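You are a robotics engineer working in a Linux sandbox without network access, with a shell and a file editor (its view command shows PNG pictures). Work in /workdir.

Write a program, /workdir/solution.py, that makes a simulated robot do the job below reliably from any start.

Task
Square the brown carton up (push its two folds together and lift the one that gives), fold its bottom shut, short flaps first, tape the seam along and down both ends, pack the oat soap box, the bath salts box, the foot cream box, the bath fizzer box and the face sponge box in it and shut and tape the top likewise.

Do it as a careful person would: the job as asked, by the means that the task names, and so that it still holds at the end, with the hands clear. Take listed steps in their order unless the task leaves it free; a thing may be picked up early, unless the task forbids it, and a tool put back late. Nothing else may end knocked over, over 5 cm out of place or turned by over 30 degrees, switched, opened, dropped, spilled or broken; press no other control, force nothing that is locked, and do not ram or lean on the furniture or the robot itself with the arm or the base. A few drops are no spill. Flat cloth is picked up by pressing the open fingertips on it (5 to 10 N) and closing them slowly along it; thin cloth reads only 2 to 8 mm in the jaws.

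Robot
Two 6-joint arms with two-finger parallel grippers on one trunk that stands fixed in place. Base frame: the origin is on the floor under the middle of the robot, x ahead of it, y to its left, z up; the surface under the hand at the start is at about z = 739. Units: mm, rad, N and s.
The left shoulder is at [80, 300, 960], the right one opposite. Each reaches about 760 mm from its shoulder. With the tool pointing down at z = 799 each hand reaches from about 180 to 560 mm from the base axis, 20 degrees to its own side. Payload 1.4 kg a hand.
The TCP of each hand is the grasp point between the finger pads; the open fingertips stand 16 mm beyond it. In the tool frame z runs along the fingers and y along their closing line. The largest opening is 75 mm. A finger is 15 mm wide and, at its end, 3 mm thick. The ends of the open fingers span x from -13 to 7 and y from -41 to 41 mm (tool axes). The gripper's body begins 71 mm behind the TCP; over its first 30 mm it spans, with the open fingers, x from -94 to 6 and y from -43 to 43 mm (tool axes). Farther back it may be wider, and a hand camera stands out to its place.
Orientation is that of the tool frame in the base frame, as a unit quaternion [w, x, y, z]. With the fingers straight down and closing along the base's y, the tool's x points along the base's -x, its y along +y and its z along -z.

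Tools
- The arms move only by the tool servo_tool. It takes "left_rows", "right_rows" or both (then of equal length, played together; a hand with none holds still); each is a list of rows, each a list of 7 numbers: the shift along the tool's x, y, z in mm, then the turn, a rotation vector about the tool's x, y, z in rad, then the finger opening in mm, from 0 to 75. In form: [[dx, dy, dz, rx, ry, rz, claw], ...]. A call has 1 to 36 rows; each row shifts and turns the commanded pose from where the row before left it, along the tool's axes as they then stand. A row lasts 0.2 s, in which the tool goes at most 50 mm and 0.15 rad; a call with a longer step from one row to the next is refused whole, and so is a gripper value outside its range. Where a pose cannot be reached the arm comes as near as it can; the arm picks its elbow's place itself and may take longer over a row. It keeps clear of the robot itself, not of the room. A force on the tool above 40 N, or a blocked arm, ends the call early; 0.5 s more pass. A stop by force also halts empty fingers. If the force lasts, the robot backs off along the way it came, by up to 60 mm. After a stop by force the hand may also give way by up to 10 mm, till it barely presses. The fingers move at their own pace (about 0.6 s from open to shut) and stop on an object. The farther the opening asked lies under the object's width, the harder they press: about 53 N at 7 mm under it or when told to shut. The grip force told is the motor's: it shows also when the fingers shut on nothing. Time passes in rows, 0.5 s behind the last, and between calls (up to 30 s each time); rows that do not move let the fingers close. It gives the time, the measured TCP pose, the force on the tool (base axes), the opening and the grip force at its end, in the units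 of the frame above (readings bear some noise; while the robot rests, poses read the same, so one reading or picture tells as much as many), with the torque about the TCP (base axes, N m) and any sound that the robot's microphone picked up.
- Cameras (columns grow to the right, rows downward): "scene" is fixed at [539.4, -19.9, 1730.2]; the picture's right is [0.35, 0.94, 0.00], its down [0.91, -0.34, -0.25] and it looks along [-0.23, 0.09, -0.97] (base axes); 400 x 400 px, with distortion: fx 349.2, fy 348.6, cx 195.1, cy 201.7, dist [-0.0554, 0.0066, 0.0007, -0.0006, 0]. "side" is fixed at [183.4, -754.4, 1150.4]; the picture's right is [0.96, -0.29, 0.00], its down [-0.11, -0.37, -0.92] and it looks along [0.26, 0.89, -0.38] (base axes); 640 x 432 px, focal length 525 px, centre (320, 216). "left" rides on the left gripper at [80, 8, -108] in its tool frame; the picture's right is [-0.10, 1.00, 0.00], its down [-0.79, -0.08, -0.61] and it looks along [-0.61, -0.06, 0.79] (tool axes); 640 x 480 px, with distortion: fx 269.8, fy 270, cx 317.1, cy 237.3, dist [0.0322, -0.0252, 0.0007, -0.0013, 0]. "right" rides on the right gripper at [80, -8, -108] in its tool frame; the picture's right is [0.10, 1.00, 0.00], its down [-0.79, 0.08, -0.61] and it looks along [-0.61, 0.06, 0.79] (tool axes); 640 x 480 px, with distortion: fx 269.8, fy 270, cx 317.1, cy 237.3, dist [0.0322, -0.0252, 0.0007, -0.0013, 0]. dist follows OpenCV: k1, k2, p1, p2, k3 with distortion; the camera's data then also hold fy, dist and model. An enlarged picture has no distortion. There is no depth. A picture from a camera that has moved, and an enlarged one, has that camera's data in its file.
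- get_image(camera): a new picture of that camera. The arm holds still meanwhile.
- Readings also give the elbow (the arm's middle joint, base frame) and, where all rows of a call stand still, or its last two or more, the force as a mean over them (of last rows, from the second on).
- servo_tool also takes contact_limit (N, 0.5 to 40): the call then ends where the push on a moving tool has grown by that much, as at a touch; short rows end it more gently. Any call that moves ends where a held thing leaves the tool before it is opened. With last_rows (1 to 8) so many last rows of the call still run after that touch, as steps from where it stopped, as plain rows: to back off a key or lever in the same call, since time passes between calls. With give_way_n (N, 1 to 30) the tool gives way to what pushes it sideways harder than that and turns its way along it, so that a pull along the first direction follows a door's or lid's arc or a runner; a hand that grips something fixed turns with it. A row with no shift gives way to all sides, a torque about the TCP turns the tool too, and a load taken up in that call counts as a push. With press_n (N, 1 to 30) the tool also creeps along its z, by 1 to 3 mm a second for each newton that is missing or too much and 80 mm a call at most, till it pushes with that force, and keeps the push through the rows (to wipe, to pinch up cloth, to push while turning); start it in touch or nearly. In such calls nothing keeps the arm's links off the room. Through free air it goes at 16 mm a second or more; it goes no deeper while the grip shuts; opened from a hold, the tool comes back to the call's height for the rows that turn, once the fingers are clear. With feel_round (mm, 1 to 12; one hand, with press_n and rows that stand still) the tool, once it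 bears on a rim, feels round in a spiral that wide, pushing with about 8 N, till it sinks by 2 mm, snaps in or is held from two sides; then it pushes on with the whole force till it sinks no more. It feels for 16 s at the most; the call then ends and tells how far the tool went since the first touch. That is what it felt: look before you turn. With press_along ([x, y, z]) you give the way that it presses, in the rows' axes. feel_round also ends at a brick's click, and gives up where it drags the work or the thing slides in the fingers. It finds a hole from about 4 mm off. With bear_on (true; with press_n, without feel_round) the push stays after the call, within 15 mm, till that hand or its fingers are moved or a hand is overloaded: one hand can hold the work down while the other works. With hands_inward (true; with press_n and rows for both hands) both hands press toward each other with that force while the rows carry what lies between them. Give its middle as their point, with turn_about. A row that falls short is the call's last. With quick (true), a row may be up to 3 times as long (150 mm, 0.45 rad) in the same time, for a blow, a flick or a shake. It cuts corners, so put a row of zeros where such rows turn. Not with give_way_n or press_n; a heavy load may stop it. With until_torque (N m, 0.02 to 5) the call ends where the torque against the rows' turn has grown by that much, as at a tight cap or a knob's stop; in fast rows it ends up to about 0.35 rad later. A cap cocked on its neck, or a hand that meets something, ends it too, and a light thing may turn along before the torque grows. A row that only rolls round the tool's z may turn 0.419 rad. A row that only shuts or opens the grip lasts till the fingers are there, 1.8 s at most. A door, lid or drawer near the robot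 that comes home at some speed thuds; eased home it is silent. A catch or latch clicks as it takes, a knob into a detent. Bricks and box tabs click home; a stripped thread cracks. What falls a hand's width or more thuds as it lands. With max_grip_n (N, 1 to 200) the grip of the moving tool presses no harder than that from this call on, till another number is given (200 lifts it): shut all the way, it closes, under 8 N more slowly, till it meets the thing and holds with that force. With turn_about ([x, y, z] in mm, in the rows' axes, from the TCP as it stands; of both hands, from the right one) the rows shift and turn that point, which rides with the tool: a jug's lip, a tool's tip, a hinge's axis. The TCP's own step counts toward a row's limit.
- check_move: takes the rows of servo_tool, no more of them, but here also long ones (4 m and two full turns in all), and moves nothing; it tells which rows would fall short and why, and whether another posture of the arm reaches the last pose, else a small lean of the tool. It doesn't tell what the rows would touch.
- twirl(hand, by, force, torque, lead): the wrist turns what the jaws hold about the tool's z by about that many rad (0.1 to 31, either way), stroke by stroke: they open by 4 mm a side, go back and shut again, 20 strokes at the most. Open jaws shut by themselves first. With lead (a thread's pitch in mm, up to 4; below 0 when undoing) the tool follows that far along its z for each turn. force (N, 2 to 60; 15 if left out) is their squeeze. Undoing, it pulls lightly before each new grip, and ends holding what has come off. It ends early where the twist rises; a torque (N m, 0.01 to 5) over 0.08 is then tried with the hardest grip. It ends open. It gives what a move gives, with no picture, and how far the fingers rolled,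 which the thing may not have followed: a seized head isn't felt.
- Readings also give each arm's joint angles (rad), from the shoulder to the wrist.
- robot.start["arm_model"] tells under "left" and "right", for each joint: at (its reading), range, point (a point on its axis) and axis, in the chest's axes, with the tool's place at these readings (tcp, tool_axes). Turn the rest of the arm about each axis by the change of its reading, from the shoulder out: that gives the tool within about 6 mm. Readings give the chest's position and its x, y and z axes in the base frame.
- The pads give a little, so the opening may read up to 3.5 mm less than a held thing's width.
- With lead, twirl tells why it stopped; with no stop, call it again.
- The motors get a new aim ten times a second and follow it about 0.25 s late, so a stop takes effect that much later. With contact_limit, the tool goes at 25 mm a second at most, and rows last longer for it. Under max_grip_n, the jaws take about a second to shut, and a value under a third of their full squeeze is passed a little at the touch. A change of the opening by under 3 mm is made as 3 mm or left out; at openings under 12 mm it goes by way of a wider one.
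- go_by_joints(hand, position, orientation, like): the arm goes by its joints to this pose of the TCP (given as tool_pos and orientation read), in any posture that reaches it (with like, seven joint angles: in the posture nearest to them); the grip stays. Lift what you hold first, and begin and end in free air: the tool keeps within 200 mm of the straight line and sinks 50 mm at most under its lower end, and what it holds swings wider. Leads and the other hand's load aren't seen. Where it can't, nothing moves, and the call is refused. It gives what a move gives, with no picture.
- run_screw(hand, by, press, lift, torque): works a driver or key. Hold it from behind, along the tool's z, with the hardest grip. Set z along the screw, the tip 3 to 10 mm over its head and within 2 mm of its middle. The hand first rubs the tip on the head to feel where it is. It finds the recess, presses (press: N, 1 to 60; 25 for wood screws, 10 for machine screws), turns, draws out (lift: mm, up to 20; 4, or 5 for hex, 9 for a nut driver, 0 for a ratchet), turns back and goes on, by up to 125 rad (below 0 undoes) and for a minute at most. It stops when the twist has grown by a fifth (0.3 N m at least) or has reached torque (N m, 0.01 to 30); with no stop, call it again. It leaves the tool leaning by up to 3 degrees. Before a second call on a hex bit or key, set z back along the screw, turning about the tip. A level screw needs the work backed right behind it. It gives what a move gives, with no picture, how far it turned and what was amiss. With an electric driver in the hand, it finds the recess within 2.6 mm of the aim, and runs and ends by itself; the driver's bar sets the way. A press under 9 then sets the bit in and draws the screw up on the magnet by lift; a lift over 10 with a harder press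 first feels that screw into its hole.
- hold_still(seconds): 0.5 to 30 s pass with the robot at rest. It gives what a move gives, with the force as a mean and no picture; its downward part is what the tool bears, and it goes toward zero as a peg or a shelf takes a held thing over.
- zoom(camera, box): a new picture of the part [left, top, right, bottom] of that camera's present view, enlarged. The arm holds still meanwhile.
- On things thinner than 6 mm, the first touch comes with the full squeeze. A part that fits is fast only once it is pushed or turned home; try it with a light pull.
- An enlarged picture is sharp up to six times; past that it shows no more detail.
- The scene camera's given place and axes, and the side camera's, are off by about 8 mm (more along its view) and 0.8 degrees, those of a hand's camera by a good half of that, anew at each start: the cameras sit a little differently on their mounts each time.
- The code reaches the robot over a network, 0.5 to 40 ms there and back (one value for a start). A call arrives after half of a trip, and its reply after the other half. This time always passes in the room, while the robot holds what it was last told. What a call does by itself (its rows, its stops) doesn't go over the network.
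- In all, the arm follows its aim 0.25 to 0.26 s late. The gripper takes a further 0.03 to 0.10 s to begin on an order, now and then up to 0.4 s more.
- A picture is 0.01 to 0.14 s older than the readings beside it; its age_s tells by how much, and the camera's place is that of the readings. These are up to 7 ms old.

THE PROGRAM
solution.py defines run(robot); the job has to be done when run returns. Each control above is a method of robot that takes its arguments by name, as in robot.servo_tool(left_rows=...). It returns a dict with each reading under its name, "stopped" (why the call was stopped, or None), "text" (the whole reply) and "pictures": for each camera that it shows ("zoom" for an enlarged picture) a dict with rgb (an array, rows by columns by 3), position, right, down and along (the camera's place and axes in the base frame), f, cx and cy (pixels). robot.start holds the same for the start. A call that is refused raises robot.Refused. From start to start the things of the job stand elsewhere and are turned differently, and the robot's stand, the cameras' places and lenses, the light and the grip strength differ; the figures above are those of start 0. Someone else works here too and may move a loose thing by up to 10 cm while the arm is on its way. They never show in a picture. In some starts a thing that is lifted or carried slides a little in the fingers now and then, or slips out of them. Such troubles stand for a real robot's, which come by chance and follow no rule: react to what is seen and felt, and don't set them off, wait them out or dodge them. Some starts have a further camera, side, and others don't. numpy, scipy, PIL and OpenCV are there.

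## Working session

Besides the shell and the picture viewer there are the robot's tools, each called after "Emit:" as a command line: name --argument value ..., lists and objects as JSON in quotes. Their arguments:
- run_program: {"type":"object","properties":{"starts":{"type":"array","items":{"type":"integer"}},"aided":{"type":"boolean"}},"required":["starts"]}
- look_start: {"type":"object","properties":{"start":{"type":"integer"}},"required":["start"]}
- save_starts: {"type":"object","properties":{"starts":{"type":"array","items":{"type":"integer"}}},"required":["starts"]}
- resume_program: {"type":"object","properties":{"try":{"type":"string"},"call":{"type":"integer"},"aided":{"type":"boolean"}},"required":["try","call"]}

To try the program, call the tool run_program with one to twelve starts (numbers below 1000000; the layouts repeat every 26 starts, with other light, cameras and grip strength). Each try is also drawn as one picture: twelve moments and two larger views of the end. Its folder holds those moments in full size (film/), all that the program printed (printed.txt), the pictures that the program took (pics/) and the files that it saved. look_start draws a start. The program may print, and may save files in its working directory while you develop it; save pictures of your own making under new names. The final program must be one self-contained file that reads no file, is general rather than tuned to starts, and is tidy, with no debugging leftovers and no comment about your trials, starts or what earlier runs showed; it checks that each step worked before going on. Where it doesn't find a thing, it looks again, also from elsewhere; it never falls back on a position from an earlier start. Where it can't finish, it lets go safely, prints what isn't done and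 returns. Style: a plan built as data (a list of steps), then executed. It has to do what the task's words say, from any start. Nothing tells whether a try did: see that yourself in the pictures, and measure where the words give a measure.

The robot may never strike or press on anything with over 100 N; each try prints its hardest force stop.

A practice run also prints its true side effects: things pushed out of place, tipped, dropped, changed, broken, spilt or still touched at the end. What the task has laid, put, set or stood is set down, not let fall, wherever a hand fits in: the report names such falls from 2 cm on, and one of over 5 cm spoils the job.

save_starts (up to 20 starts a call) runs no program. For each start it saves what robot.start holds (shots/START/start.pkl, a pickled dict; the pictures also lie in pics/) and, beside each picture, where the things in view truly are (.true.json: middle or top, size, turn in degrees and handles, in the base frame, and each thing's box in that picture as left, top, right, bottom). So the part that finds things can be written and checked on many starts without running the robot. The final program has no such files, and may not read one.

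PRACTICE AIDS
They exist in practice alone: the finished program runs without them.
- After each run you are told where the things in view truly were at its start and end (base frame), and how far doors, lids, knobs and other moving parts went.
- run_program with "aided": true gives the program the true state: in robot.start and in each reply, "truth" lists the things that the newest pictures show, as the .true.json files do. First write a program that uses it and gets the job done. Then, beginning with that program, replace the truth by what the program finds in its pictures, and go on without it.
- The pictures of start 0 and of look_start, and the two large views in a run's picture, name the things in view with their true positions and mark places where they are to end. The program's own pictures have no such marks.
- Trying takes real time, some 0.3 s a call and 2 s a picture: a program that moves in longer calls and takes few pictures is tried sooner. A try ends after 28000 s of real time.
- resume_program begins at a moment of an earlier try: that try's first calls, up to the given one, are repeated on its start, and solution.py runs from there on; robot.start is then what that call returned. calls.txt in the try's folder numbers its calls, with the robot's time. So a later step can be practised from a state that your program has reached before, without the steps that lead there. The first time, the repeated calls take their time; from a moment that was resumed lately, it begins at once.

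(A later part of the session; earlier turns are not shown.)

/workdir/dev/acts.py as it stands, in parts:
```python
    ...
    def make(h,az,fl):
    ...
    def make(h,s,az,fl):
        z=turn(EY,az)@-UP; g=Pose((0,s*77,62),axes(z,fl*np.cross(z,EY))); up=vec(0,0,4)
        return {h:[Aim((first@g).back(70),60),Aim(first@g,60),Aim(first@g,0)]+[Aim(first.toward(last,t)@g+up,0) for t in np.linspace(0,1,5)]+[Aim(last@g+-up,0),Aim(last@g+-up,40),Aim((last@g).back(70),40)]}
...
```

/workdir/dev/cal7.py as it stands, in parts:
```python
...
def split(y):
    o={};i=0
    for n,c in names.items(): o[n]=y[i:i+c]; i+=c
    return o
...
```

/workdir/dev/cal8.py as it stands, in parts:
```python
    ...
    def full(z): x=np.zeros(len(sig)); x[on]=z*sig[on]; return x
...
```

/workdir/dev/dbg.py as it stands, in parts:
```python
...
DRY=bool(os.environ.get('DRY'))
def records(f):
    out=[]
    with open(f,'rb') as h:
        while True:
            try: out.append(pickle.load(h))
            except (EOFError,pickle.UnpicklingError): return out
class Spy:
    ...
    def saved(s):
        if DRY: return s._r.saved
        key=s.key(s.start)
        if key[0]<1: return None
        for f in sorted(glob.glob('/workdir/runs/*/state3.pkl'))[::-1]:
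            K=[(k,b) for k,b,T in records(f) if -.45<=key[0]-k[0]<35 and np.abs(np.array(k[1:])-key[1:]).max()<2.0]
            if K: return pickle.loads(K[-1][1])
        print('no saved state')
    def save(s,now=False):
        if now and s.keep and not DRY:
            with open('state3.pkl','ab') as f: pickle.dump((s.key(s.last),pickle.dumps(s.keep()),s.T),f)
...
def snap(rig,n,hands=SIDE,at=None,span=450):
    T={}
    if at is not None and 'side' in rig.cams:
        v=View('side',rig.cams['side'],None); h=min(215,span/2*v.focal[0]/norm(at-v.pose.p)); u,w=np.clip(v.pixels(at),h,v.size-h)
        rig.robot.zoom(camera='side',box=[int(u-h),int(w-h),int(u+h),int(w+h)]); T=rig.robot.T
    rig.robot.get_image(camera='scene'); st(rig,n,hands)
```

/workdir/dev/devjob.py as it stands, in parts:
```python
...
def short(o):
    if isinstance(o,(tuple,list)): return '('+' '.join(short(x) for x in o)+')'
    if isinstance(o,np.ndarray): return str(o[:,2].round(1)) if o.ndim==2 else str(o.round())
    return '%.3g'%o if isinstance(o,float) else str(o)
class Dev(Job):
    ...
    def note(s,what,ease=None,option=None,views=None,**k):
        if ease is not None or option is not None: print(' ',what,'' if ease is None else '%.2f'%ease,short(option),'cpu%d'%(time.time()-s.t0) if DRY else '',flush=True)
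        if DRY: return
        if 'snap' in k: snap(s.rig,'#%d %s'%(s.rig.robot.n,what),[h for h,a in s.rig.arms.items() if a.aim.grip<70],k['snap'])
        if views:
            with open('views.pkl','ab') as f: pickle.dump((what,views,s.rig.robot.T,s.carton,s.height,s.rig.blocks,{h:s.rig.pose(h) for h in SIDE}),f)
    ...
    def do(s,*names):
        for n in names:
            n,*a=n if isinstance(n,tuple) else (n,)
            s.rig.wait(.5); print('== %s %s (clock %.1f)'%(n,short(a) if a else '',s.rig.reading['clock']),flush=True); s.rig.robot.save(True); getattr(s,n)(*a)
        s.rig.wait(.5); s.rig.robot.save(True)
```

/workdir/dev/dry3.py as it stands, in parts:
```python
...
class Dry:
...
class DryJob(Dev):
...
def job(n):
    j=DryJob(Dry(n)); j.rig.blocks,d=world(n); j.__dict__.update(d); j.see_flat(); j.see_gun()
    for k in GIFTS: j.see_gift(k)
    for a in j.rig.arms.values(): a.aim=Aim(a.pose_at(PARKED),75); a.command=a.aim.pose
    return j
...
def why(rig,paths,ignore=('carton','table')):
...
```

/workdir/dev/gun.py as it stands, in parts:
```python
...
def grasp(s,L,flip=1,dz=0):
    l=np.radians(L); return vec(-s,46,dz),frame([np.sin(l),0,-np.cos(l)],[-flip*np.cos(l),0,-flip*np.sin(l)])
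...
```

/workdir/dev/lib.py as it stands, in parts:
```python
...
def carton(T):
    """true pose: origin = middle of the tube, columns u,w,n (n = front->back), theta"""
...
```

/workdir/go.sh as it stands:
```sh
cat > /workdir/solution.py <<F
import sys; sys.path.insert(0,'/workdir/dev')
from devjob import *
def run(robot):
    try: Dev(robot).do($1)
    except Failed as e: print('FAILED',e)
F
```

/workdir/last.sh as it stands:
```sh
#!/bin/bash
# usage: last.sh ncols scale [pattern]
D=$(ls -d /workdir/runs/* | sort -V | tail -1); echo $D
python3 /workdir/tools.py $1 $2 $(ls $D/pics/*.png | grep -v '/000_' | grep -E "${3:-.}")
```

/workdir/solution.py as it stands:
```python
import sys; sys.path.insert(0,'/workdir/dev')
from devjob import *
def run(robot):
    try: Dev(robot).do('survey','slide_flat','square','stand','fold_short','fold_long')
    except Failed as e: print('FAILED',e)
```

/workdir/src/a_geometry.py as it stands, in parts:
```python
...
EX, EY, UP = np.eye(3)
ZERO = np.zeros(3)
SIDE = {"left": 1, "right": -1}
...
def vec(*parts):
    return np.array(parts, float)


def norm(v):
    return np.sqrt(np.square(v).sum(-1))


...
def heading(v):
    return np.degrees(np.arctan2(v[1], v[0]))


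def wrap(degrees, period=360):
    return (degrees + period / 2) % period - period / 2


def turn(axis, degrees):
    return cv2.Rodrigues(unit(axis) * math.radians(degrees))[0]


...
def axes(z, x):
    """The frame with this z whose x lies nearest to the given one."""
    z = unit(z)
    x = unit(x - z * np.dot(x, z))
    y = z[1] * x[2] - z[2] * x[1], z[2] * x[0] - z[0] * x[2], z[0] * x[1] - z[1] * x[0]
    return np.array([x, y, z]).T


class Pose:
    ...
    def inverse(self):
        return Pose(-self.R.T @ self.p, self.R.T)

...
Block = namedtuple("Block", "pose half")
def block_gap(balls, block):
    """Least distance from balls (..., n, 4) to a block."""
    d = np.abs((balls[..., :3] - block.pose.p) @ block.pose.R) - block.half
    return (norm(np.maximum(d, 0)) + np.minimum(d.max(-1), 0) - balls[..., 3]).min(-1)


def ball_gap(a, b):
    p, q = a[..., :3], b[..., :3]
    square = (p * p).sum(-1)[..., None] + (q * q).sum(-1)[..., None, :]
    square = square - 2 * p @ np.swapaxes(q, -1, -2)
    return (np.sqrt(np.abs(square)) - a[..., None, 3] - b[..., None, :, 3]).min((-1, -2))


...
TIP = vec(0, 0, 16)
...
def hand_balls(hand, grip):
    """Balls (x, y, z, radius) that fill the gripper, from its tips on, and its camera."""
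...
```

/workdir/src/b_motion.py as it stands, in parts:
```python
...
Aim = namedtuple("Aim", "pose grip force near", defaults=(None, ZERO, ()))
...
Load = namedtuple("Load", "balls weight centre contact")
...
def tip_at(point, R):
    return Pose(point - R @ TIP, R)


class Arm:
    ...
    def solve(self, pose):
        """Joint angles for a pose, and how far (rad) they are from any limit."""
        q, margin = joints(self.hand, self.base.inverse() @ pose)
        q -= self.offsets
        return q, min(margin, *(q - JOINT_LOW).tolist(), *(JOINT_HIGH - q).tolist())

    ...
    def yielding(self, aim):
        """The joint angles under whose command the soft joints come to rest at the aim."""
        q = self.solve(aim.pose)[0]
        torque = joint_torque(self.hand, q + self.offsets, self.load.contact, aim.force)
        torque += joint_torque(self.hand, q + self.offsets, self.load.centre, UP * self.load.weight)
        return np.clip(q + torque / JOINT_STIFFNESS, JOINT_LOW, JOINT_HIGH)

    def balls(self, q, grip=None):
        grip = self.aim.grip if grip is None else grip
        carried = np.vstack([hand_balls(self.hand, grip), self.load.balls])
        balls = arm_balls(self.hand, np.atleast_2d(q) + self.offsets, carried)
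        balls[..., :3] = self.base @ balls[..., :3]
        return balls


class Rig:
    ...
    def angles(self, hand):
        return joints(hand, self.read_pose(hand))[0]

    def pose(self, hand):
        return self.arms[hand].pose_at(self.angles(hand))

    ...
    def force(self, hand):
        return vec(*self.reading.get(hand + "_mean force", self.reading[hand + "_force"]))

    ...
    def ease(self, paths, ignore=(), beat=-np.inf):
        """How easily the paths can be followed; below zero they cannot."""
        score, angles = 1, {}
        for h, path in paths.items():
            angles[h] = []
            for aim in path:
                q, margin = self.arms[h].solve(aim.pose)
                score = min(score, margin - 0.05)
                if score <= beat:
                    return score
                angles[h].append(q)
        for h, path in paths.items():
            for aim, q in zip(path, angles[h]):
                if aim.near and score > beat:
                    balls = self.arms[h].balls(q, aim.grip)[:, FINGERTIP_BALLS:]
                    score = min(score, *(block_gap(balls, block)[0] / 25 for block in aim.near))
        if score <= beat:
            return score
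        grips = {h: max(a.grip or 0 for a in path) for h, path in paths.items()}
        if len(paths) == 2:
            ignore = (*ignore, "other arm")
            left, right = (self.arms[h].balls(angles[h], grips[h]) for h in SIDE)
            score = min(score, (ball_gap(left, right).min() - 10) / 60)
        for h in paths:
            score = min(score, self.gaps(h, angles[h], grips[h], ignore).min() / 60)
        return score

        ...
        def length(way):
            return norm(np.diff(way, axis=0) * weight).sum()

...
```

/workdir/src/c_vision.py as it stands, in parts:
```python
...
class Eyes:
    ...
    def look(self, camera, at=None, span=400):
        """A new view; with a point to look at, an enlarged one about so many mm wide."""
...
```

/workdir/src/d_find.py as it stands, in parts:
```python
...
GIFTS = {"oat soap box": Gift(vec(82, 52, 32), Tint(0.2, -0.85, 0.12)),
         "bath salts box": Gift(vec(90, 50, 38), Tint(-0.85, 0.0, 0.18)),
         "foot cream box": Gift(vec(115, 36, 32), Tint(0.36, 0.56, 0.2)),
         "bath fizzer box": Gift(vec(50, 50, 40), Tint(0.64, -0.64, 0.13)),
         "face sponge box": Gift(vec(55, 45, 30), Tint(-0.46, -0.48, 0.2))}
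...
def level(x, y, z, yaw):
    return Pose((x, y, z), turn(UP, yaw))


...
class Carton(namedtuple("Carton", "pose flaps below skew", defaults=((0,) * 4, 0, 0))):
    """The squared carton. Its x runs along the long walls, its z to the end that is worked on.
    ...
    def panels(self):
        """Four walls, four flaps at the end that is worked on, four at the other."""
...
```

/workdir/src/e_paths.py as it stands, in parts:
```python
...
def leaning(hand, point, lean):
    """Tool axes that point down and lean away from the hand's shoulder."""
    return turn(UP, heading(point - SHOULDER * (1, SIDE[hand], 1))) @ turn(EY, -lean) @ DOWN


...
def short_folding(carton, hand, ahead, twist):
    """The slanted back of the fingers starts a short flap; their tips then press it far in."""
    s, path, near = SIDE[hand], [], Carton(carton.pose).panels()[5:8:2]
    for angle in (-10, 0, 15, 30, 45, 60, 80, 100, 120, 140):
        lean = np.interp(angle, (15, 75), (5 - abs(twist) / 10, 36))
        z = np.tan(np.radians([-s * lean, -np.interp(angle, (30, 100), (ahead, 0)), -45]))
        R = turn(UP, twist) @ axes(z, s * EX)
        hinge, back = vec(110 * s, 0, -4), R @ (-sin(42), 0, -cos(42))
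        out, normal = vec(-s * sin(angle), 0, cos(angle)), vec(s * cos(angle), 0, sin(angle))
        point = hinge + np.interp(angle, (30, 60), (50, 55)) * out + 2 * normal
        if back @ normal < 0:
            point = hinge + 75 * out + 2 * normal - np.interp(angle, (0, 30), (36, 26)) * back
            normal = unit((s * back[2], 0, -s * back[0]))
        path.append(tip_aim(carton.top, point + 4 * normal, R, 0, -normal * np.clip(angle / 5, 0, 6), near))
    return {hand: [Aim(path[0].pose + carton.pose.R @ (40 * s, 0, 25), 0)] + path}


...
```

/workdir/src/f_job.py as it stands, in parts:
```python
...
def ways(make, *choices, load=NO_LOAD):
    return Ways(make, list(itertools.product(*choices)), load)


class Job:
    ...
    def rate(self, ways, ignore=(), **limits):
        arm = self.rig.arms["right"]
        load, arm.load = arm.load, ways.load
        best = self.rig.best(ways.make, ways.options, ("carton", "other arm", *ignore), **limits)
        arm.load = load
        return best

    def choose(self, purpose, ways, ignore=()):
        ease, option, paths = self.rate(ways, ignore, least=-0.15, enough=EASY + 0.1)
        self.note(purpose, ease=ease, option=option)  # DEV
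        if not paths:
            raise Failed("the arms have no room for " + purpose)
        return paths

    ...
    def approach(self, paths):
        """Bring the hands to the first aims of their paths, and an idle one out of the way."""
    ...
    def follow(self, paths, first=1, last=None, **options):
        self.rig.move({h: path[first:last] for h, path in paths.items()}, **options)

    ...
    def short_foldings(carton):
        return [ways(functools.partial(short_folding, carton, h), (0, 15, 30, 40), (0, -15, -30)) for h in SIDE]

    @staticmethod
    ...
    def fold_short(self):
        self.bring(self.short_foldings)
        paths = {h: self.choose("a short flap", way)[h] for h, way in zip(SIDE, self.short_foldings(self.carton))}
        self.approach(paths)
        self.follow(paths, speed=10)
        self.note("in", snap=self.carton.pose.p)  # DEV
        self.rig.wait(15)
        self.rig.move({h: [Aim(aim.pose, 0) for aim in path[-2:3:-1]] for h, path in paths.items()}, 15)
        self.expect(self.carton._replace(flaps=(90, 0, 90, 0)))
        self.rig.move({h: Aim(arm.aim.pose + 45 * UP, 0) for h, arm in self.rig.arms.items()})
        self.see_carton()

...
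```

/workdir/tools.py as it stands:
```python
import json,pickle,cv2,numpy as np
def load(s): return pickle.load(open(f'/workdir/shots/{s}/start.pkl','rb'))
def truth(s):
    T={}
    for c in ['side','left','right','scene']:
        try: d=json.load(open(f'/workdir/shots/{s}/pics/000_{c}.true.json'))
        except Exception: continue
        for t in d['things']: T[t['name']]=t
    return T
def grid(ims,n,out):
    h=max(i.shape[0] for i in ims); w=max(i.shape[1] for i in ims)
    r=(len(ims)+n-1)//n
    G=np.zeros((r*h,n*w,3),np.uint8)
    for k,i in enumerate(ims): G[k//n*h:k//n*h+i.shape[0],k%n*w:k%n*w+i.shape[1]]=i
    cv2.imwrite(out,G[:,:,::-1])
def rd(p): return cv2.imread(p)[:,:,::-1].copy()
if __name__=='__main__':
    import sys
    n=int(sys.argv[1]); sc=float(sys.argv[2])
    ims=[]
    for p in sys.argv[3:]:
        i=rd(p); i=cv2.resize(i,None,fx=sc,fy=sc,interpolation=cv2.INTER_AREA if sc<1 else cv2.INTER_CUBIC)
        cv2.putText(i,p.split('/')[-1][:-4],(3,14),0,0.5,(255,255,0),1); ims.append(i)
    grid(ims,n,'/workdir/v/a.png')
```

View /workdir/runs/071_start22/film.png

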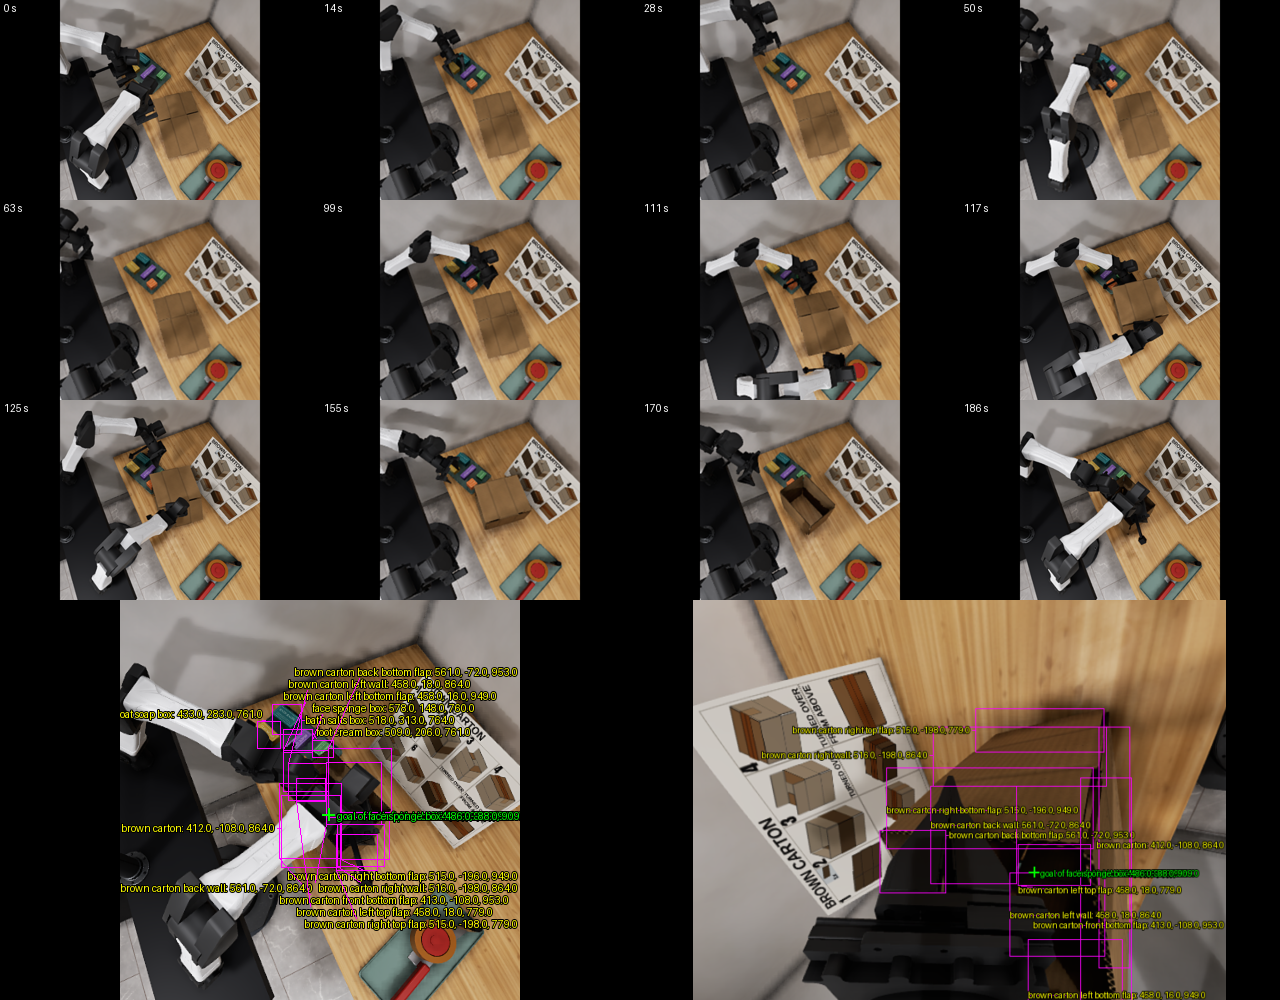

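```bash
cd /workdir && grep -l "was blocked" runs/*/printed.txt; tail -8 runs/071_start22/calls.txt; cat > dev/st.py <<'E'
import sys,os; os.environ['DRY']='1'; sys.path.insert(0,'/workdir/dev')
from dry3 import *
def state(run,k=-1):
    """a dry job from a saved state of a run"""
    key,b,T=records('/workdir/runs/%s/state3.pkl'%run)[k]; d=Dry(int(run.split('start')[1])); d.saved=pickle.loads(b); r=d.saved['rig'].reading; j=DryJob(d); j.rig.reading=r; j.T=T; return j
E
python3 - <<'E'
import sys; sys.path.insert(0,'dev')
from st import *
j=state('071_start22'); c=j.carton
for h,o in (('left',(40,0)),('right',(30,-30)),('left',(0,0))):
    P=short_folding(c,h,*o); why(j.rig,P)
    for a in P[h][:6]:
        q=j.rig.arms[h].solve(a.pose)[0]; y=j.rig.arms[h].yielding(a)
        print('   ',c.top.inverse()@(a.pose@TIP),a.force@c.top.R,np.degrees(y-q), (a.pose.R@(-sin(42),0,-cos(42)))@c.top.R*10)
E
```

```text
runs/052_start1/printed.txt
runs/052_start4/printed.txt
runs/053_start3/printed.txt
runs/053_start5/printed.txt
runs/053_start6/printed.txt
runs/071_start22/printed.txt
78 175.3 s servo_tool
79 175.3 s zoom
80 175.3 s get_image
81 175.4 s get_image
82 176.4 s hold_still
83 179.4 s servo_tool
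84 183.3 s servo_tool
85 185.8 s servo_tool
    left 0.59:reach 0.48:reach 0.40:reach 0.28:reach 0.33:reach 0.36:reach 0.39:reach 0.42:reach 0.28:reach 0.35:reach 0.43:reach
    [190.  -18.2  75.7] [0. 0. 0.] [0. 0. 0. 0. 0. 0.] [-6.2  5.1  6. ]
    [150.  -18.2  50.7] [0. 0. 0.] [0. 0. 0. 0. 0. 0.] [-6.2  5.1  6. ]
    [137.  -18.2  52.2] [0. 0. 0.] [0. 0. 0. 0. 0. 0.] [-6.2  5.1  6. ]
    [114.5 -15.7  53.2] [-2.1 -0.  -2.1] [ 0.5  0.7  0.2 -1.5 -2.6  0.3] [-6.2  5.1  6. ]
    [ 91.2 -14.1  47.6] [-4.6 -0.  -3.8] [ 1.1  1.3  0.3 -3.2 -5.2  0.6] [-5.3  5.4  6.5]
    [77.1  0.  37.4] [-4.2  0.  -4.2] [ 0.9  1.5  0.5 -2.4 -4.4  0.6] [-4.1  4.8  7.8]
    right 0.43:reach 0.52:reach 0.50:reach 0.48:reach 0.58:reach 0.58:reach 0.59:reach 0.27:near0 0.40:near0 0.40:near0 0.40:near0
    [-194.7   -0.3   73.7] [0. 0. 0.] [0. 0. 0. 0. 0. 0.] [7.5 0.1 6.6]
    [-154.7   -0.3   48.7] [0. 0. 0.] [0. 0. 0. 0. 0. 0.] [7.5 0.1 6.6]
    [-141.7   -0.3   50.2] [0. 0. 0.] [0. 0. 0. 0. 0. 0.] [7.5 0.1 6.6]
    [-118.4   -0.2   51.5] [ 2.   0.  -2.3] [ 0.7  0.7  0.5  0.7 -2.9  0.5] [7.5 0.1 6.6]
    [-94.8  -2.4  45.8] [ 4.4  0.  -4.1] [ 1.5  1.3  0.9  1.5 -5.8  1. ] [6.8 0.9 7.3]
    [-77.1   0.   37.4] [ 4.2 -0.  -4.2] [ 1.4  1.4  1.   1.9 -5.2  0.9] [5.4 1.1 8.3]
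    left -0.28:j3 -0.30:j3 -0.29:j3 -0.31:reach -0.25:reach -0.12:reach 0.03:reach 0.23:reach 0.28:reach 0.35:reach 0.43:reach
    [189.9   0.   68.2] [0. 0. 0.] [  0.    0.    0.  -12.9   0.    0. ] [-6.  0.  8.]
    [149.9   0.   43.2] [0. 0. 0.] [  0.    0.    0.  -14.1   0.    0. ] [-6.  0.  8.]
    [136.9   0.   44.7] [0. 0. 0.] [  0.    0.    0.  -13.7   0.    0. ] [-6.  0.  8.]
    [114.4   0.   46.6] [-2.4 -0.  -1.8] [  0.5   0.5   0.1 -12.9  -1.7  -0. ] [-6.  0.  8.]
    [90.2  0.  42.3] [-5.2 -0.  -3. ] [ 1.1  1.   0.1 -6.9 -3.4 -0. ] [-4.9 -0.   8.7]
    [77.1  0.  37.4] [-4.2  0.  -4.2] [ 0.9  1.5  0.5 -3.9 -2.4 -0. ] [-3.7  0.   9.3]
```

View /workdir/v/a.png

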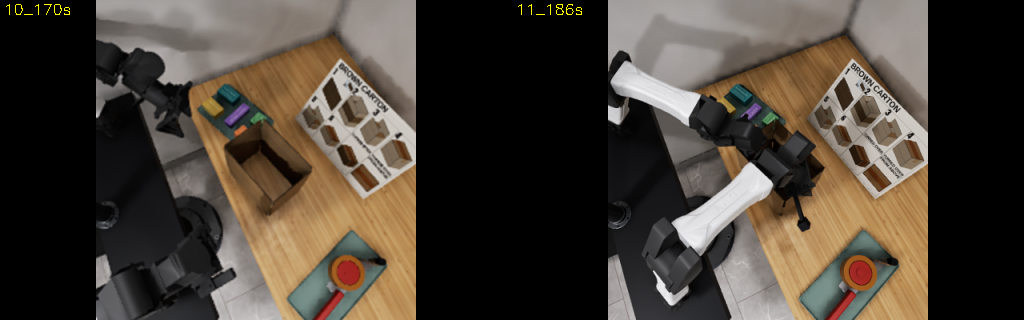

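```bash
cd /workdir && grep -h -o "stopped in row.*;" runs/*/printed.txt | sed 's/row [0-9]*//' | sort | uniq -c; grep -h ">>" runs/*/printed.txt | sed 's/[0-9.]\+/N/g' | cut -c1-200 | sort | uniq -c | sort -rn | head -20
```

```text
      6 stopped in  (left hand): the arm was blocked (arm near the robot's body);
      4 stopped in  (left hand): the arm was blocked (forearm on something outside);
      2 stopped in  (left hand): the arm was blocked (hand on something outside);
      1 stopped in  (left hand): the force on the tool passed its limit at 40 N (the readings are from after the stop);
      2 stopped in  (left hand): the force on the tool passed its limit at 42 N (the readings are from after the stop);
      1 stopped in  (right hand): the force on the tool changed by as much as was asked;
     17   >> heard: rip
     10   >> stops so far: N, the hardest at N N
      9   >> heard: snap
      3   >> stopped in row N (left hand): the arm was blocked (arm near the robot's body); the commanded pose is now the measured one
      3   >> left hand out of reach, approached as far as the arm can: row N (row N: the arm would meet the robot's body; short by N mm and N rad)
      3   >> left hand out of reach, approached as far as the arm can: row N (row N: the arm would meet the other arm; short by N mm and N rad)
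      2   >> the left forearm leant on something, up to N N
      2   >> stopped in row N (left hand): the force on the tool passed its limit at N N (the readings are from after the stop); the commanded pose is now the measured one
      2   >> stopped in row N (left hand): the arm was blocked (forearm on something outside); the commanded pose is now the measured one
      2   >> left hand out of reach, approached as far as the arm can: row N (row N: joint N at its end (N is at the shoulder); short by N mm and N rad)
      2   >> heard: snap, rip
      2   >> heard: rip, rip
      1   >> stopped in row N (left hand): the arm was blocked (hand on something outside); the commanded pose is now the measured one
      1   >> hardest press of base, trunk or arm so far: N N
```

```bash
cd /workdir && python3 - <<'E'
p='dev/devjob.py'; s=open(p).read()
s=s.replace("s.rig.robot.save(True); getattr(s,n)(*a)","""s.rig.robot.save(True)
            try: getattr(s,n)(*a)
            except Failed:
                if not DRY:
                    print('  tips',*[s.carton.top.inverse()@(s.rig.pose(h)@TIP) for h in SIDE if s.carton]); snap(s.rig,'failed',SIDE,s.carton and s.carton.pose.p)
                    s.note('failed',views=[s.eyes.look('scene',s.carton and s.carton.pose.p),*map(s.eyes.look,SIDE)])
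                raise""")
open(p,'w').write(s)
E
sh go.sh "'fold_short'"
```

```text
(no output)
```

Emit:
resume_program --try "071_start22" --call 82 --aided true

```text
start 22: the program ran to its end; ended at 187 s after 9 calls; force stops 0; side effects: parcel left bottom is still touched; parcel right bottom is still touched; picture: runs/072_start22/film.png
truly, at the start (base frame, mm): oat soap box middle [433.0, 283.0, 761.0], turned -72.0 degrees; brown carton inside top [516.0, -96.0, 816.0], turned -101.0 degrees; bath salts box middle [518.0, 313.0, 764.0], turned -67.0 degrees; foot cream box middle [509.0, 206.0, 761.0], turned -158.0 degrees; bath fizzer box middle [494.0, 115.0, 765.0], turned -164.0 degrees; face sponge box middle [578.0, 148.0, 760.0], turned -155.0 degrees; brown carton front bottom flap middle [472.0, -88.0, 740.0], turned to 0.0 degrees (shut 90.0, open 0.0); brown carton left bottom flap middle [483.0, -54.0, 746.0], turned to 0.0 degrees (shut 90.0, open 0.0); brown carton back bottom flap middle [443.0, -235.0, 749.0], turned to 0.0 degrees (shut 90.0, open 0.0); gift tray middle [505.0, 219.0, 744.0], turned -160.0 degrees; brown carton right bottom flap middle [440.0, -270.0, 742.0], turned to -0.0 degrees (shut 90.0, open 0.0); brown carton left wall middle [566.0, -70.0, 746.0], turned to 2.0 degrees (shut 90.0, open 0.0); brown carton back wall middle [531.0, -252.0, 749.0], turned to 178.0 degrees (shut 90.0, open 0.0); brown carton right wall middle [524.0, -287.0, 742.0], turned to 2.0 degrees (shut 90.0, open 0.0); brown carton left top flap middle [650.0, -87.0, 746.0], turned to 0.0 degrees (shut 90.0, open 0.0); brown carton front top flap middle [647.0, -122.0, 740.0], turned to 0.0 degrees (shut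 90.0, open 0.0)
truly, at the end (base frame, mm): brown carton middle [412.0, -107.0, 864.0], turned -75.0 degrees; oat soap box middle [433.0, 283.0, 761.0], turned -72.0 degrees; brown carton inside top [486.0, -88.0, 909.0], turned -75.0 degrees; bath salts box middle [518.0, 313.0, 764.0], turned -67.0 degrees; foot cream box middle [509.0, 206.0, 761.0], turned -158.0 degrees; bath fizzer box middle [494.0, 115.0, 765.0], turned -164.0 degrees; face sponge box middle [578.0, 148.0, 760.0], turned -155.0 degrees; brown carton left bottom flap middle [459.0, 16.0, 949.0], turned to 4.1 degrees (shut 90.0, open 0.0); brown carton right bottom flap middle [515.0, -196.0, 949.0], turned to 2.6 degrees (shut 90.0, open 0.0); brown carton left wall middle [458.0, 19.0, 864.0], turned to 88.6 degrees (shut 90.0, open 0.0); brown carton right wall middle [515.0, -198.0, 864.0], turned to 88.6 degrees (shut 90.0, open 0.0); brown carton back bottom flap middle [562.0, -71.0, 953.0], turned to -0.4 degrees (shut 90.0, open 0.0); brown carton front bottom flap middle [413.0, -107.0, 953.0], turned to 1.0 degrees (shut 90.0, open 0.0); brown carton back wall middle [561.0, -72.0, 864.0], turned to 91.4 degrees (shut 90.0, open 0.0); brown carton left top flap middle [458.0, 19.0, 779.0], turned to -0.0 degrees (shut 90.0, open 0.0); brown carton right top flap middle [515.0, -198.0, 779.0], turned to 0.0 degrees (shut 90.0, open 0.0)
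truly, parts that move: brown carton front bottom flap turns from 90 (shut) to 0 (open) degrees: 0 at the start, 0 to 1.1 on the way, 1 at the end; brown carton left bottom flap turns from 90 (shut) to 0 (open) degrees: 0 at the start, 0 to 4.1 on the way, 4.1 at the end; brown carton back bottom flap turns from 90 (shut) to 0 (open) degrees: 0 at the start, -12.7 to 1.5 on the way, -0.4 at the end; brown carton right bottom flap turns from 90 (shut) to 0 (open) degrees: -0 at the start, -0 to 2.6 on the way, 2.6 at the end; brown carton left wall turns from 90 (shut) to 0 (open) degrees: 2 at the start, 2 to 135 on the way, 88.6 at the end; brown carton back wall turns from 90 (shut) to 0 (open) degrees: 178 at the start, 45 to 178 on the way, 91.4 at the end; brown carton right wall turns from 90 (shut) to 0 (open) degrees: 2 at the start, 2 to 135 on the way, 88.6 at the end; brown carton left top flap turns from 90 (shut) to 0 (open) degrees: 0 at the start, 0 to 0 on the way, -0 at the end
== fold_short  (clock 177.4)
  station 0.25 (488 -89.3 105 0) 
  a short flap 0.28 (40 0) 
  a short flap 0.27 (30 -30) 
  >> stopped in row 10 (left hand): the arm was blocked (hand on something outside); the commanded pose is now the measured one
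  tips [134.9 -19.6  54.4] [-138.7    0.5   53.1]
failed L e[0 0 0] F[0 0 1] w0 R e[0 0 0] F[ 1 -1  0] w0 c[486 -90 864] az104 w-89 th88.6 lb4 rb3 kt1
FAILED a move was stopped: stopped in row 10 (left hand): the arm was blocked (hand on something outside); the commanded pose is now the measured one
```

```bash
cd /workdir && ./last.sh 3 0.8 'zoom|left|right'
```

```text
/workdir/runs/072_start22
```

View /workdir/v/a.png

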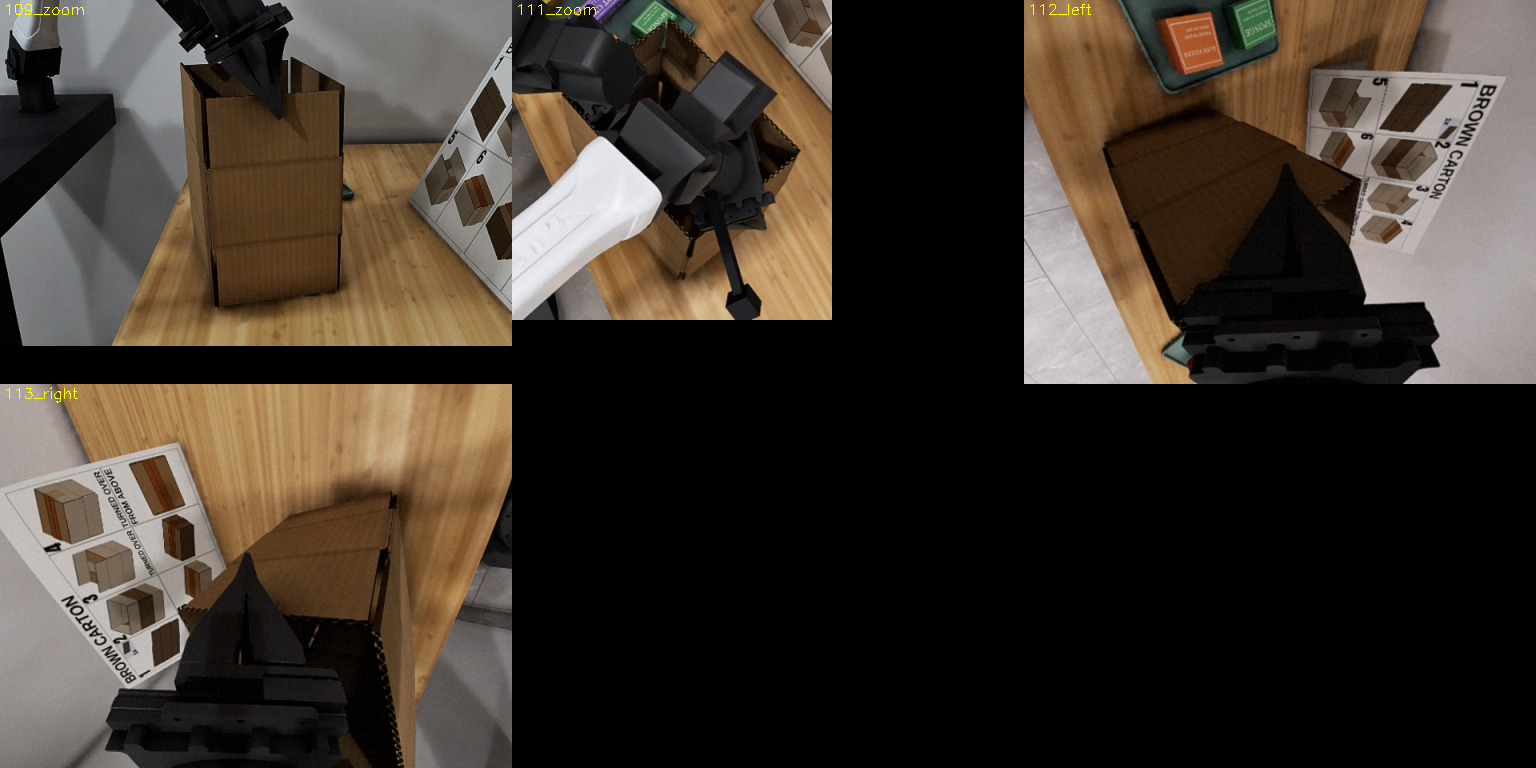

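```bash
cd /workdir && cat > solution.py <<'E'
import sys; sys.path.insert(0,'/workdir/dev')
from devjob import *
def run(robot):
    j=Dev(robot); c=j.carton; rig=j.rig
    for name,L,R,dy,sp in (('far',(40,0),(30,-30),-25,10),('fast',(40,0),(30,-30),0,25),('a30',(30,0),(30,-30),0,10),('slow30',(30,0),(30,-30),0,4),('same',(40,0),(30,-30),0,10)):
        P={**short_folding(c,'left',*L),**short_folding(c,'right',*R)}
        P['left']=[a._replace(pose=a.pose+c.pose.R@(0,dy,0)) for a in P['left']]
        if name=='far': j.approach(P)
        else: j.follow(P,0,1)
        try: j.follow(P,1,4,speed=sp,rest=4); r='ok'
        except Failed: r='stop'
        print(name,r,*[c.top.inverse()@(rig.pose(h)@TIP) for h in SIDE],ball_gap(*[rig.arms[h].balls(rig.angles(h)) for h in SIDE]),[block_gap(rig.arms['left'].balls(rig.angles('left')),b) for b in c.panels()[5:8:2]]); snap(rig,name)
E
```

```text
(no output)
```

Emit:
resume_program --try "071_start22" --call 82 --aided true

```text
start 22: the program ran to its end; ended at 204 s after 16 calls; force stops 0; side effects: parcel left bottom is still touched; parcel right bottom is still touched; picture: runs/073_start22/film.png
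truly, at the start (base frame, mm): oat soap box middle [433.0, 283.0, 761.0], turned -72.0 degrees; brown carton inside top [516.0, -96.0, 816.0], turned -101.0 degrees; bath salts box middle [518.0, 313.0, 764.0], turned -67.0 degrees; foot cream box middle [509.0, 206.0, 761.0], turned -158.0 degrees; bath fizzer box middle [494.0, 115.0, 765.0], turned -164.0 degrees; face sponge box middle [578.0, 148.0, 760.0], turned -155.0 degrees; brown carton front bottom flap middle [472.0, -88.0, 740.0], turned to 0.0 degrees (shut 90.0, open 0.0); brown carton left bottom flap middle [483.0, -54.0, 746.0], turned to 0.0 degrees (shut 90.0, open 0.0); brown carton back bottom flap middle [443.0, -235.0, 749.0], turned to 0.0 degrees (shut 90.0, open 0.0); gift tray middle [505.0, 219.0, 744.0], turned -160.0 degrees; brown carton right bottom flap middle [440.0, -270.0, 742.0], turned to -0.0 degrees (shut 90.0, open 0.0); brown carton left wall middle [566.0, -70.0, 746.0], turned to 2.0 degrees (shut 90.0, open 0.0); brown carton back wall middle [531.0, -252.0, 749.0], turned to 178.0 degrees (shut 90.0, open 0.0); brown carton right wall middle [524.0, -287.0, 742.0], turned to 2.0 degrees (shut 90.0, open 0.0); brown carton left top flap middle [650.0, -87.0, 746.0], turned to 0.0 degrees (shut 90.0, open 0.0); brown carton front top flap middle [647.0, -122.0, 740.0], turned to 0.0 degrees (shut 90.0, open 0.0)
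truly, at the end (base frame, mm): brown carton middle [405.0, -96.0, 864.0], turned -75.0 degrees; oat soap box middle [433.0, 283.0, 761.0], turned -72.0 degrees; brown carton inside top [479.0, -76.0, 909.0], turned -75.0 degrees; bath salts box middle [518.0, 313.0, 764.0], turned -67.0 degrees; foot cream box middle [509.0, 206.0, 761.0], turned -158.0 degrees; bath fizzer box middle [494.0, 115.0, 765.0], turned -164.0 degrees; face sponge box middle [578.0, 148.0, 760.0], turned -155.0 degrees; brown carton right bottom flap middle [509.0, -182.0, 949.0], turned to 11.4 degrees (shut 90.0, open 0.0); brown carton left bottom flap middle [453.0, 19.0, 948.0], turned to 11.9 degrees (shut 90.0, open 0.0); brown carton right wall middle [511.0, -189.0, 864.0], turned to 85.3 degrees (shut 90.0, open 0.0); brown carton left wall middle [451.0, 26.0, 864.0], turned to 85.3 degrees (shut 90.0, open 0.0); brown carton back bottom flap middle [557.0, -67.0, 953.0], turned to -0.4 degrees (shut 90.0, open 0.0); brown carton front bottom flap middle [406.0, -96.0, 953.0], turned to 1.0 degrees (shut 90.0, open 0.0); brown carton back wall middle [556.0, -67.0, 864.0], turned to 94.7 degrees (shut 90.0, open 0.0); brown carton right top flap middle [510.0, -189.0, 779.0], turned to 0.0 degrees (shut 90.0, open 0.0); brown carton left top flap middle [451.0, 26.0, 779.0], turned to -0.0 degrees (shut 90.0, open 0.0)
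truly, parts that move: brown carton front bottom flap turns from 90 (shut) to 0 (open) degrees: 0 at the start, 0 to 1 on the way, 1 at the end; brown carton left bottom flap turns from 90 (shut) to 0 (open) degrees: 0 at the start, 0 to 12.4 on the way, 11.9 at the end; brown carton back bottom flap turns from 90 (shut) to 0 (open) degrees: 0 at the start, -0.4 to 0 on the way, -0.4 at the end; brown carton right bottom flap turns from 90 (shut) to 0 (open) degrees: -0 at the start, -0 to 14 on the way, 11.4 at the end; brown carton left wall turns from 90 (shut) to 0 (open) degrees: 2 at the start, 2 to 88.6 on the way, 85.3 at the end; brown carton back wall turns from 90 (shut) to 0 (open) degrees: 178 at the start, 91.4 to 178 on the way, 94.7 at the end; brown carton right wall turns from 90 (shut) to 0 (open) degrees: 2 at the start, 2 to 88.6 on the way, 85.3 at the end; brown carton left top flap turns from 90 (shut) to 0 (open) degrees: 0 at the start, 0 to 0 on the way, -0 at the end
  >> stopped in row 11 (left hand): the arm was blocked (hand on something outside); the commanded pose is now the measured one
far stop [133.8 -44.5  54.6] [-137.3    0.    52.9] [41.1] [array([35.3]), array([40.2])]
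far L e[0 0 0] F[-1  0  1] w0 R e[0 0 0] F[ 0 -1  0] w0 c[487 -89 864] az104 w-89 th87.1 lb4 rb3 kt1
  >> left hand out of reach, approached as far as the arm can: row 4 (row 4: the arm would meet the other arm; short by 19.0 mm and 0.035 rad)
  >> right hand out of reach, approached as far as the arm can: row 4 (row 4: the arm would meet the other arm; short by 8.0 mm and 0.017 rad)
fast ok [126.8 -15.8  52. ] [-120.8    2.3   47.7] [24.4] [array([22.9]), array([62.4])]
fast L e[-3 12 -1] F[ 0 -1  2] w0 R e[-2 -3 -4] F[ 0 -4  0] w0 c[484 -87 864] az104 w-89 th85.2 lb12 rb14 kt1
  >> left hand out of reach, approached as far as the arm can: row 10 (row 10: the arm would meet the other arm; short by 5.0 mm and 0.0 rad)
a30 ok [129.2 -13.9  51.3] [-119.9    0.6   48.1] [29.1] [array([37.5]), array([64.6])]
a30 L e[-2 15  1] F[-2  5  0] w0 R e[ 0 -2 -3] F[ 2 -2  2] w0 c[482 -84 864] az105 w-89 th85.2 lb10 rb13 kt1
slow30 ok [130.  -14.8  52.2] [-119.7    0.    48.3] [30.4] [array([38.5]), array([64.])]
slow30 L e[-2 16  2] F[-2  4  0] w0 R e[ 0 -1 -3] F[-1 -3  1] w0 c[482 -82 864] az105 w-89 th85.1 lb10 rb12 kt1
same ok [130.2 -18.2  53.9] [-119.1    0.5   48.1] [27.4] [array([24.7]), array([61.3])]
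same L e[-2 16  1] F[-1  3  1] w0 R e[-1 -1 -3] F[ 0 -3  1] w0 c[481 -81 864] az105 w-89 th85.3 lb12 rb11 kt1
```

```bash
cd /workdir && python3 - <<'E'
import sys; sys.path.insert(0,'dev')
from st import *
def gaps(j,P):
    B={h:j.rig.arms[h].balls([j.rig.arms[h].yielding(a) for a in P[h]],0) for h in SIDE}
    d=norm(B['left'][:,:,None,:3]-B['right'][:,None,:,:3])-B['left'][:,:,None,3]-B['right'][:,None,:,3]
    return ' '.join('%d(%d,%d)'%(x.min(),*np.unravel_index(x.argmin(),x.shape)) for x in d)
j=state('071_start22'); c=j.carton
for L,R,dy in (((40,0),(30,-30),-25),((40,0),(30,-30),0),((30,0),(30,-30),0)):
    P={**short_folding(c,'left',*L),**short_folding(c,'right',*R)}
    P['left']=[a._replace(pose=a.pose+c.pose.R@(0,dy,0)) for a in P['left']]
    print(L,R,gaps(j,P))
j=state('071_start14',4); c=j.carton
print(gaps(j,{**short_folding(c,'left',30,0),**short_folding(c,'right',30,-15)}))
print(gaps(j,{**short_folding(c,'left',30,0),**short_folding(c,'right',30,0)}))
print(len(hand_balls('left',0)))
E
```

```text
(40, 0) (30, -30) 162(67,33) 80(67,33) 54(67,33) -2(67,33) -18(37,34) -21(36,37) 3(35,37) 48(35,37) 68(35,37) 90(35,37) 121(35,37)
(40, 0) (30, -30) 159(67,33) 77(67,33) 50(67,33) -4(67,33) -16(67,33) -11(29,37) 0(36,37) 48(28,37) 67(35,37) 89(35,37) 120(35,37)
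(30, 0) (30, -30) 161(67,33) 80(67,33) 53(67,33) -1(67,33) -20(37,34) -14(37,34) 2(36,37) 47(35,37) 67(35,37) 89(35,37) 120(35,37)
175(67,34) 95(67,66) 67(67,66) 11(67,66) -11(29,36) -4(35,37) 20(35,37) 58(28,29) 73(28,29) 94(35,37) 123(35,37)
187(67,34) 110(67,34) 87(67,34) 35(34,34) 0(37,35) 9(29,28) 29(29,28) 64(29,28) 74(28,29) 96(28,29) 126(28,29)
53
```

```bash
cd /workdir
python3 - <<'E'
p='src/e_paths.py'; s=open(p).read()
s=s.replace("lean = np.interp(angle, (15, 75), (5 - abs(twist) / 10, 36))","lean = np.interp(angle, (12, 62), (5 - abs(twist) / 10, 36))")
s+='''

Slot = namedtuple("Slot", "across height lean")
Slot.__doc__ = "Where a box is let go: across the carton, over its floor, and leaning toward the wall."
FLOOR, BRIM = -45, 126


def gift_grasp(size, tilt, cant=0):
    """The tool pose on a box, tilted about the jaws' line and canted about the box's length."""
    R = turn(EX, cant) @ turn(EY, tilt) @ axes(-UP, EX)
    return tip_at(vec(-np.clip(1.4 * tilt, -size[0] / 6, size[0] / 6), 0, size[2] / 2 - 19), R)


def gift_load(size, grasp):
    corners = np.array(list(itertools.product(*zip(8 - size / 2, size / 2 - 8))))
    return Load(np.column_stack([grasp.inverse() @ corners, np.full(8, 9)]), 1, grasp.inverse().p, TIP)


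def picking(box, hand, grasp, near):
    pose, wide = box.pose @ grasp, min(75, 2 * box.half[1] + 22)
    return {hand: [Aim(pose + 65 * UP, wide), Aim(pose, wide, ZERO, near)]}


def placing(carton, size, slot, hand, tilt, yaw, entry):
    """Down between the flaps with a box; over them the tool may lean away from the shoulder."""
    near = [Block(pose, half + (2, 3, 0)) for pose, half in carton.panels()[:8]]
    middle = FLOOR + slot.height + size[2] / 2

    def aim(z, share, lean, grip=0):
        box = carton.pose @ Pose((0, share * slot.across, z), turn(EX, slot.lean) @ turn(UP, yaw))
        R = leaning(hand, box.p, lean) @ leaning(hand, box.p, 0).T
        return Aim(Pose(box.p, R @ box.R) @ gift_grasp(size, tilt), grip, ZERO, near)

    return {hand: [aim(BRIM + 25 + size[2] / 2, 0.7, entry), aim(BRIM - 15, 0.7, 0.7 * entry),
                   aim(BRIM - 65, 0.7, 0.2 * entry), aim(middle + 15, 1, 0), aim(middle, 1, 0)]}
'''
open(p,'w').write(s)
p='src/b_motion.py'; s=open(p).read()
s=s.replace('''            left, right = (self.arms[h].balls(angles[h], grips[h]) for h in SIDE)
            score = min(score, (ball_gap(left, right).min() - 10) / 60)
''','''            left, right = (arm.balls(angles[h] + [arm.yielding(aim) for aim in paths[h]], grips[h])
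                           for h, arm in self.arms.items())
            score = min(score, (ball_gap(left, right).min() - 8) / 50)
''')
open(p,'w').write(s)
p='src/f_job.py'; s=open(p).read()
s=s.replace('''        return [ways(functools.partial(short_folding, carton, h), (0, 15, 30, 40), (0, -15, -30)) for h in SIDE]
''','''        """The ways for each hand alone, and for both together."""
        one = functools.cache(functools.partial(short_folding, carton))
        left, right = (ways(functools.partial(one, h), (15, 30, 0, 40), (0, 15 * s, 30 * s)) for h, s in SIDE.items())
        return [left, right, ways(lambda a, b: {**left.make(*a), **right.make(*b)}, left.options, right.options)]
''')
s=s.replace('''        paths = {h: self.choose("a short flap", way)[h] for h, way in zip(SIDE, self.short_foldings(self.carton))}
''','''        paths = self.choose("the short flaps", self.short_foldings(self.carton)[2])
''')
open(p,'w').write(s)
E
cat > dev/s7.py <<'E'
import sys; sys.path.insert(0,'/workdir/dev')
from dry3 import *
j=job(4); j.rig.blocks={}
S={'bath salts box':Slot(-38,10,-12),'oat soap box':Slot(37,12,12),'foot cream box':Slot(-1,14,0),'face sponge box':Slot(-36,42,-8),'bath fizzer box':Slot(32,36,8)}
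for az in (60,90,120,150):
  for x,y in ((340,-100),(340,50),(420,-50),(420,100),(500,0),(500,130)):
    c=Carton(level(x,y,793,az),below=90); o=[]
    for n,s in S.items():
        e,op,p=j.rate(ways(functools.partial(placing,c,GIFTS[n].size,s,'left'),(0,8,-8),(0,180),(0,20)))
        o.append('%5.2f %-12s'%(e,short(op)))
    print(az,x,y,'r%d d%d'%(math.hypot(x-60,y-300),wrap(heading((x-60,y-300))-az,180)),*o)
E
python3 dev/s7.py
```

```text
60 340 -100 r488 d64  0.15 (0 0 20)     -0.01 (8 0 20)      0.11 (-8 180 20)   0.12 (-8 180 20)   0.11 (-8 180 20) 
60 340 50 r375 d78  0.32 (0 0 0)      -0.15 (8 0 0)       0.32 (0 0 20)      0.35 (0 0 20)      0.38 (0 0 20)    
60 420 -50 r502 d75  0.26 (0 180 20)   -0.23 (8 0 20)      0.15 (0 180 20)    0.15 (-8 180 20)   0.13 (-8 180 20) 
60 420 100 r411 d-89  0.32 (0 180 20)   -0.26 (8 180 0)     0.31 (0 180 20)    0.35 (0 0 20)      0.36 (0 0 20)    
60 500 0 r532 d85  0.01 (0 180 20)   -0.26 (0 180 20)   -0.09 (-8 180 20)  -0.13 (0 180 20)   -0.19 (8 0 20)    
60 500 130 r471 d-81  0.32 (0 0 20)     -0.19 (8 180 20)    0.31 (0 0 20)      0.29 (0 0 20)      0.21 (0 0 20)    
90 340 -100 r488 d34  0.07 (8 0 20)     -0.00 (8 0 20)      0.07 (8 0 20)      0.01 (8 0 20)      0.01 (8 0 20)    
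90 340 50 r375 d48  0.32 (0 0 20)      0.07 (8 0 20)      0.32 (0 0 20)      0.35 (0 0 20)      0.39 (0 0 20)    
90 420 -50 r502 d45  0.07 (8 0 20)     -0.12 (8 0 20)      0.00 (8 0 20)     -0.02 (8 0 20)     -0.04 (8 0 20)    
90 420 100 r411 d60  0.32 (0 0 20)      0.07 (8 0 20)      0.32 (0 0 20)      0.35 (0 0 20)      0.33 (0 0 20)    
90 500 0 r532 d55 -0.06 (-8 180 20)  -0.19 (0 180 20)   -0.07 (-8 180 20)  -0.06 (-8 180 20)  -0.07 (-8 180 20) 
90 500 130 r471 d68  0.28 (0 0 20)     -0.03 (8 0 20)      0.18 (0 0 20)      0.17 (-8 180 20)   0.16 (0 180 20)  
120 340 -100 r488 d4  0.07 (8 0 20)      0.06 (8 0 20)      0.06 (8 0 20)      0.01 (8 0 20)      0.01 (8 0 20)    
120 340 50 r375 d18  0.32 (0 0 20)      0.07 (8 0 0)       0.32 (0 0 20)      0.35 (0 0 20)      0.44 (0 0 20)    
120 420 -50 r502 d15  0.00 (8 0 20)     -0.05 (8 0 20)     -0.03 (8 0 20)     -0.05 (8 0 20)     -0.05 (8 0 20)    
120 420 100 r411 d30  0.32 (0 0 20)      0.07 (8 0 20)      0.32 (0 0 20)      0.35 (0 0 20)      0.35 (0 0 20)    
120 500 0 r532 d25 -0.44 (8 0 20)     -0.41 (0 0 20)     -0.37 (0 0 20)     -0.39 (0 0 20)     -0.41 (0 0 20)    
120 500 130 r471 d38  0.13 (0 0 20)      0.07 (8 0 20)      0.07 (8 0 20)      0.03 (0 0 20)      0.02 (0 0 20)    
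150 340 -100 r488 d-25  0.01 (8 0 20)      0.07 (8 0 20)      0.07 (8 0 20)      0.01 (8 0 20)      0.01 (8 0 20)    
150 340 50 r375 d-11  0.27 (0 0 20)      0.32 (0 0 20)      0.32 (0 0 20)      0.35 (0 0 20)      0.51 (0 0 20)    
150 420 -50 r502 d-14 -0.05 (8 0 20)      0.01 (8 0 20)     -0.03 (8 0 20)     -0.05 (8 0 20)     -0.04 (8 0 20)    
150 420 100 r411 d0  0.32 (0 0 20)      0.21 (0 0 20)      0.32 (0 0 20)      0.35 (0 0 20)      0.36 (0 0 20)    
150 500 0 r532 d-4 -0.40 (0 0 20)     -0.38 (0 0 20)     -0.39 (0 0 20)     -0.42 (0 0 20)     -0.42 (0 0 20)    
150 500 130 r471 d8  0.07 (8 0 20)      0.07 (8 0 20)      0.07 (8 0 20)      0.01 (8 0 20)      0.01 (8 0 20)    
```

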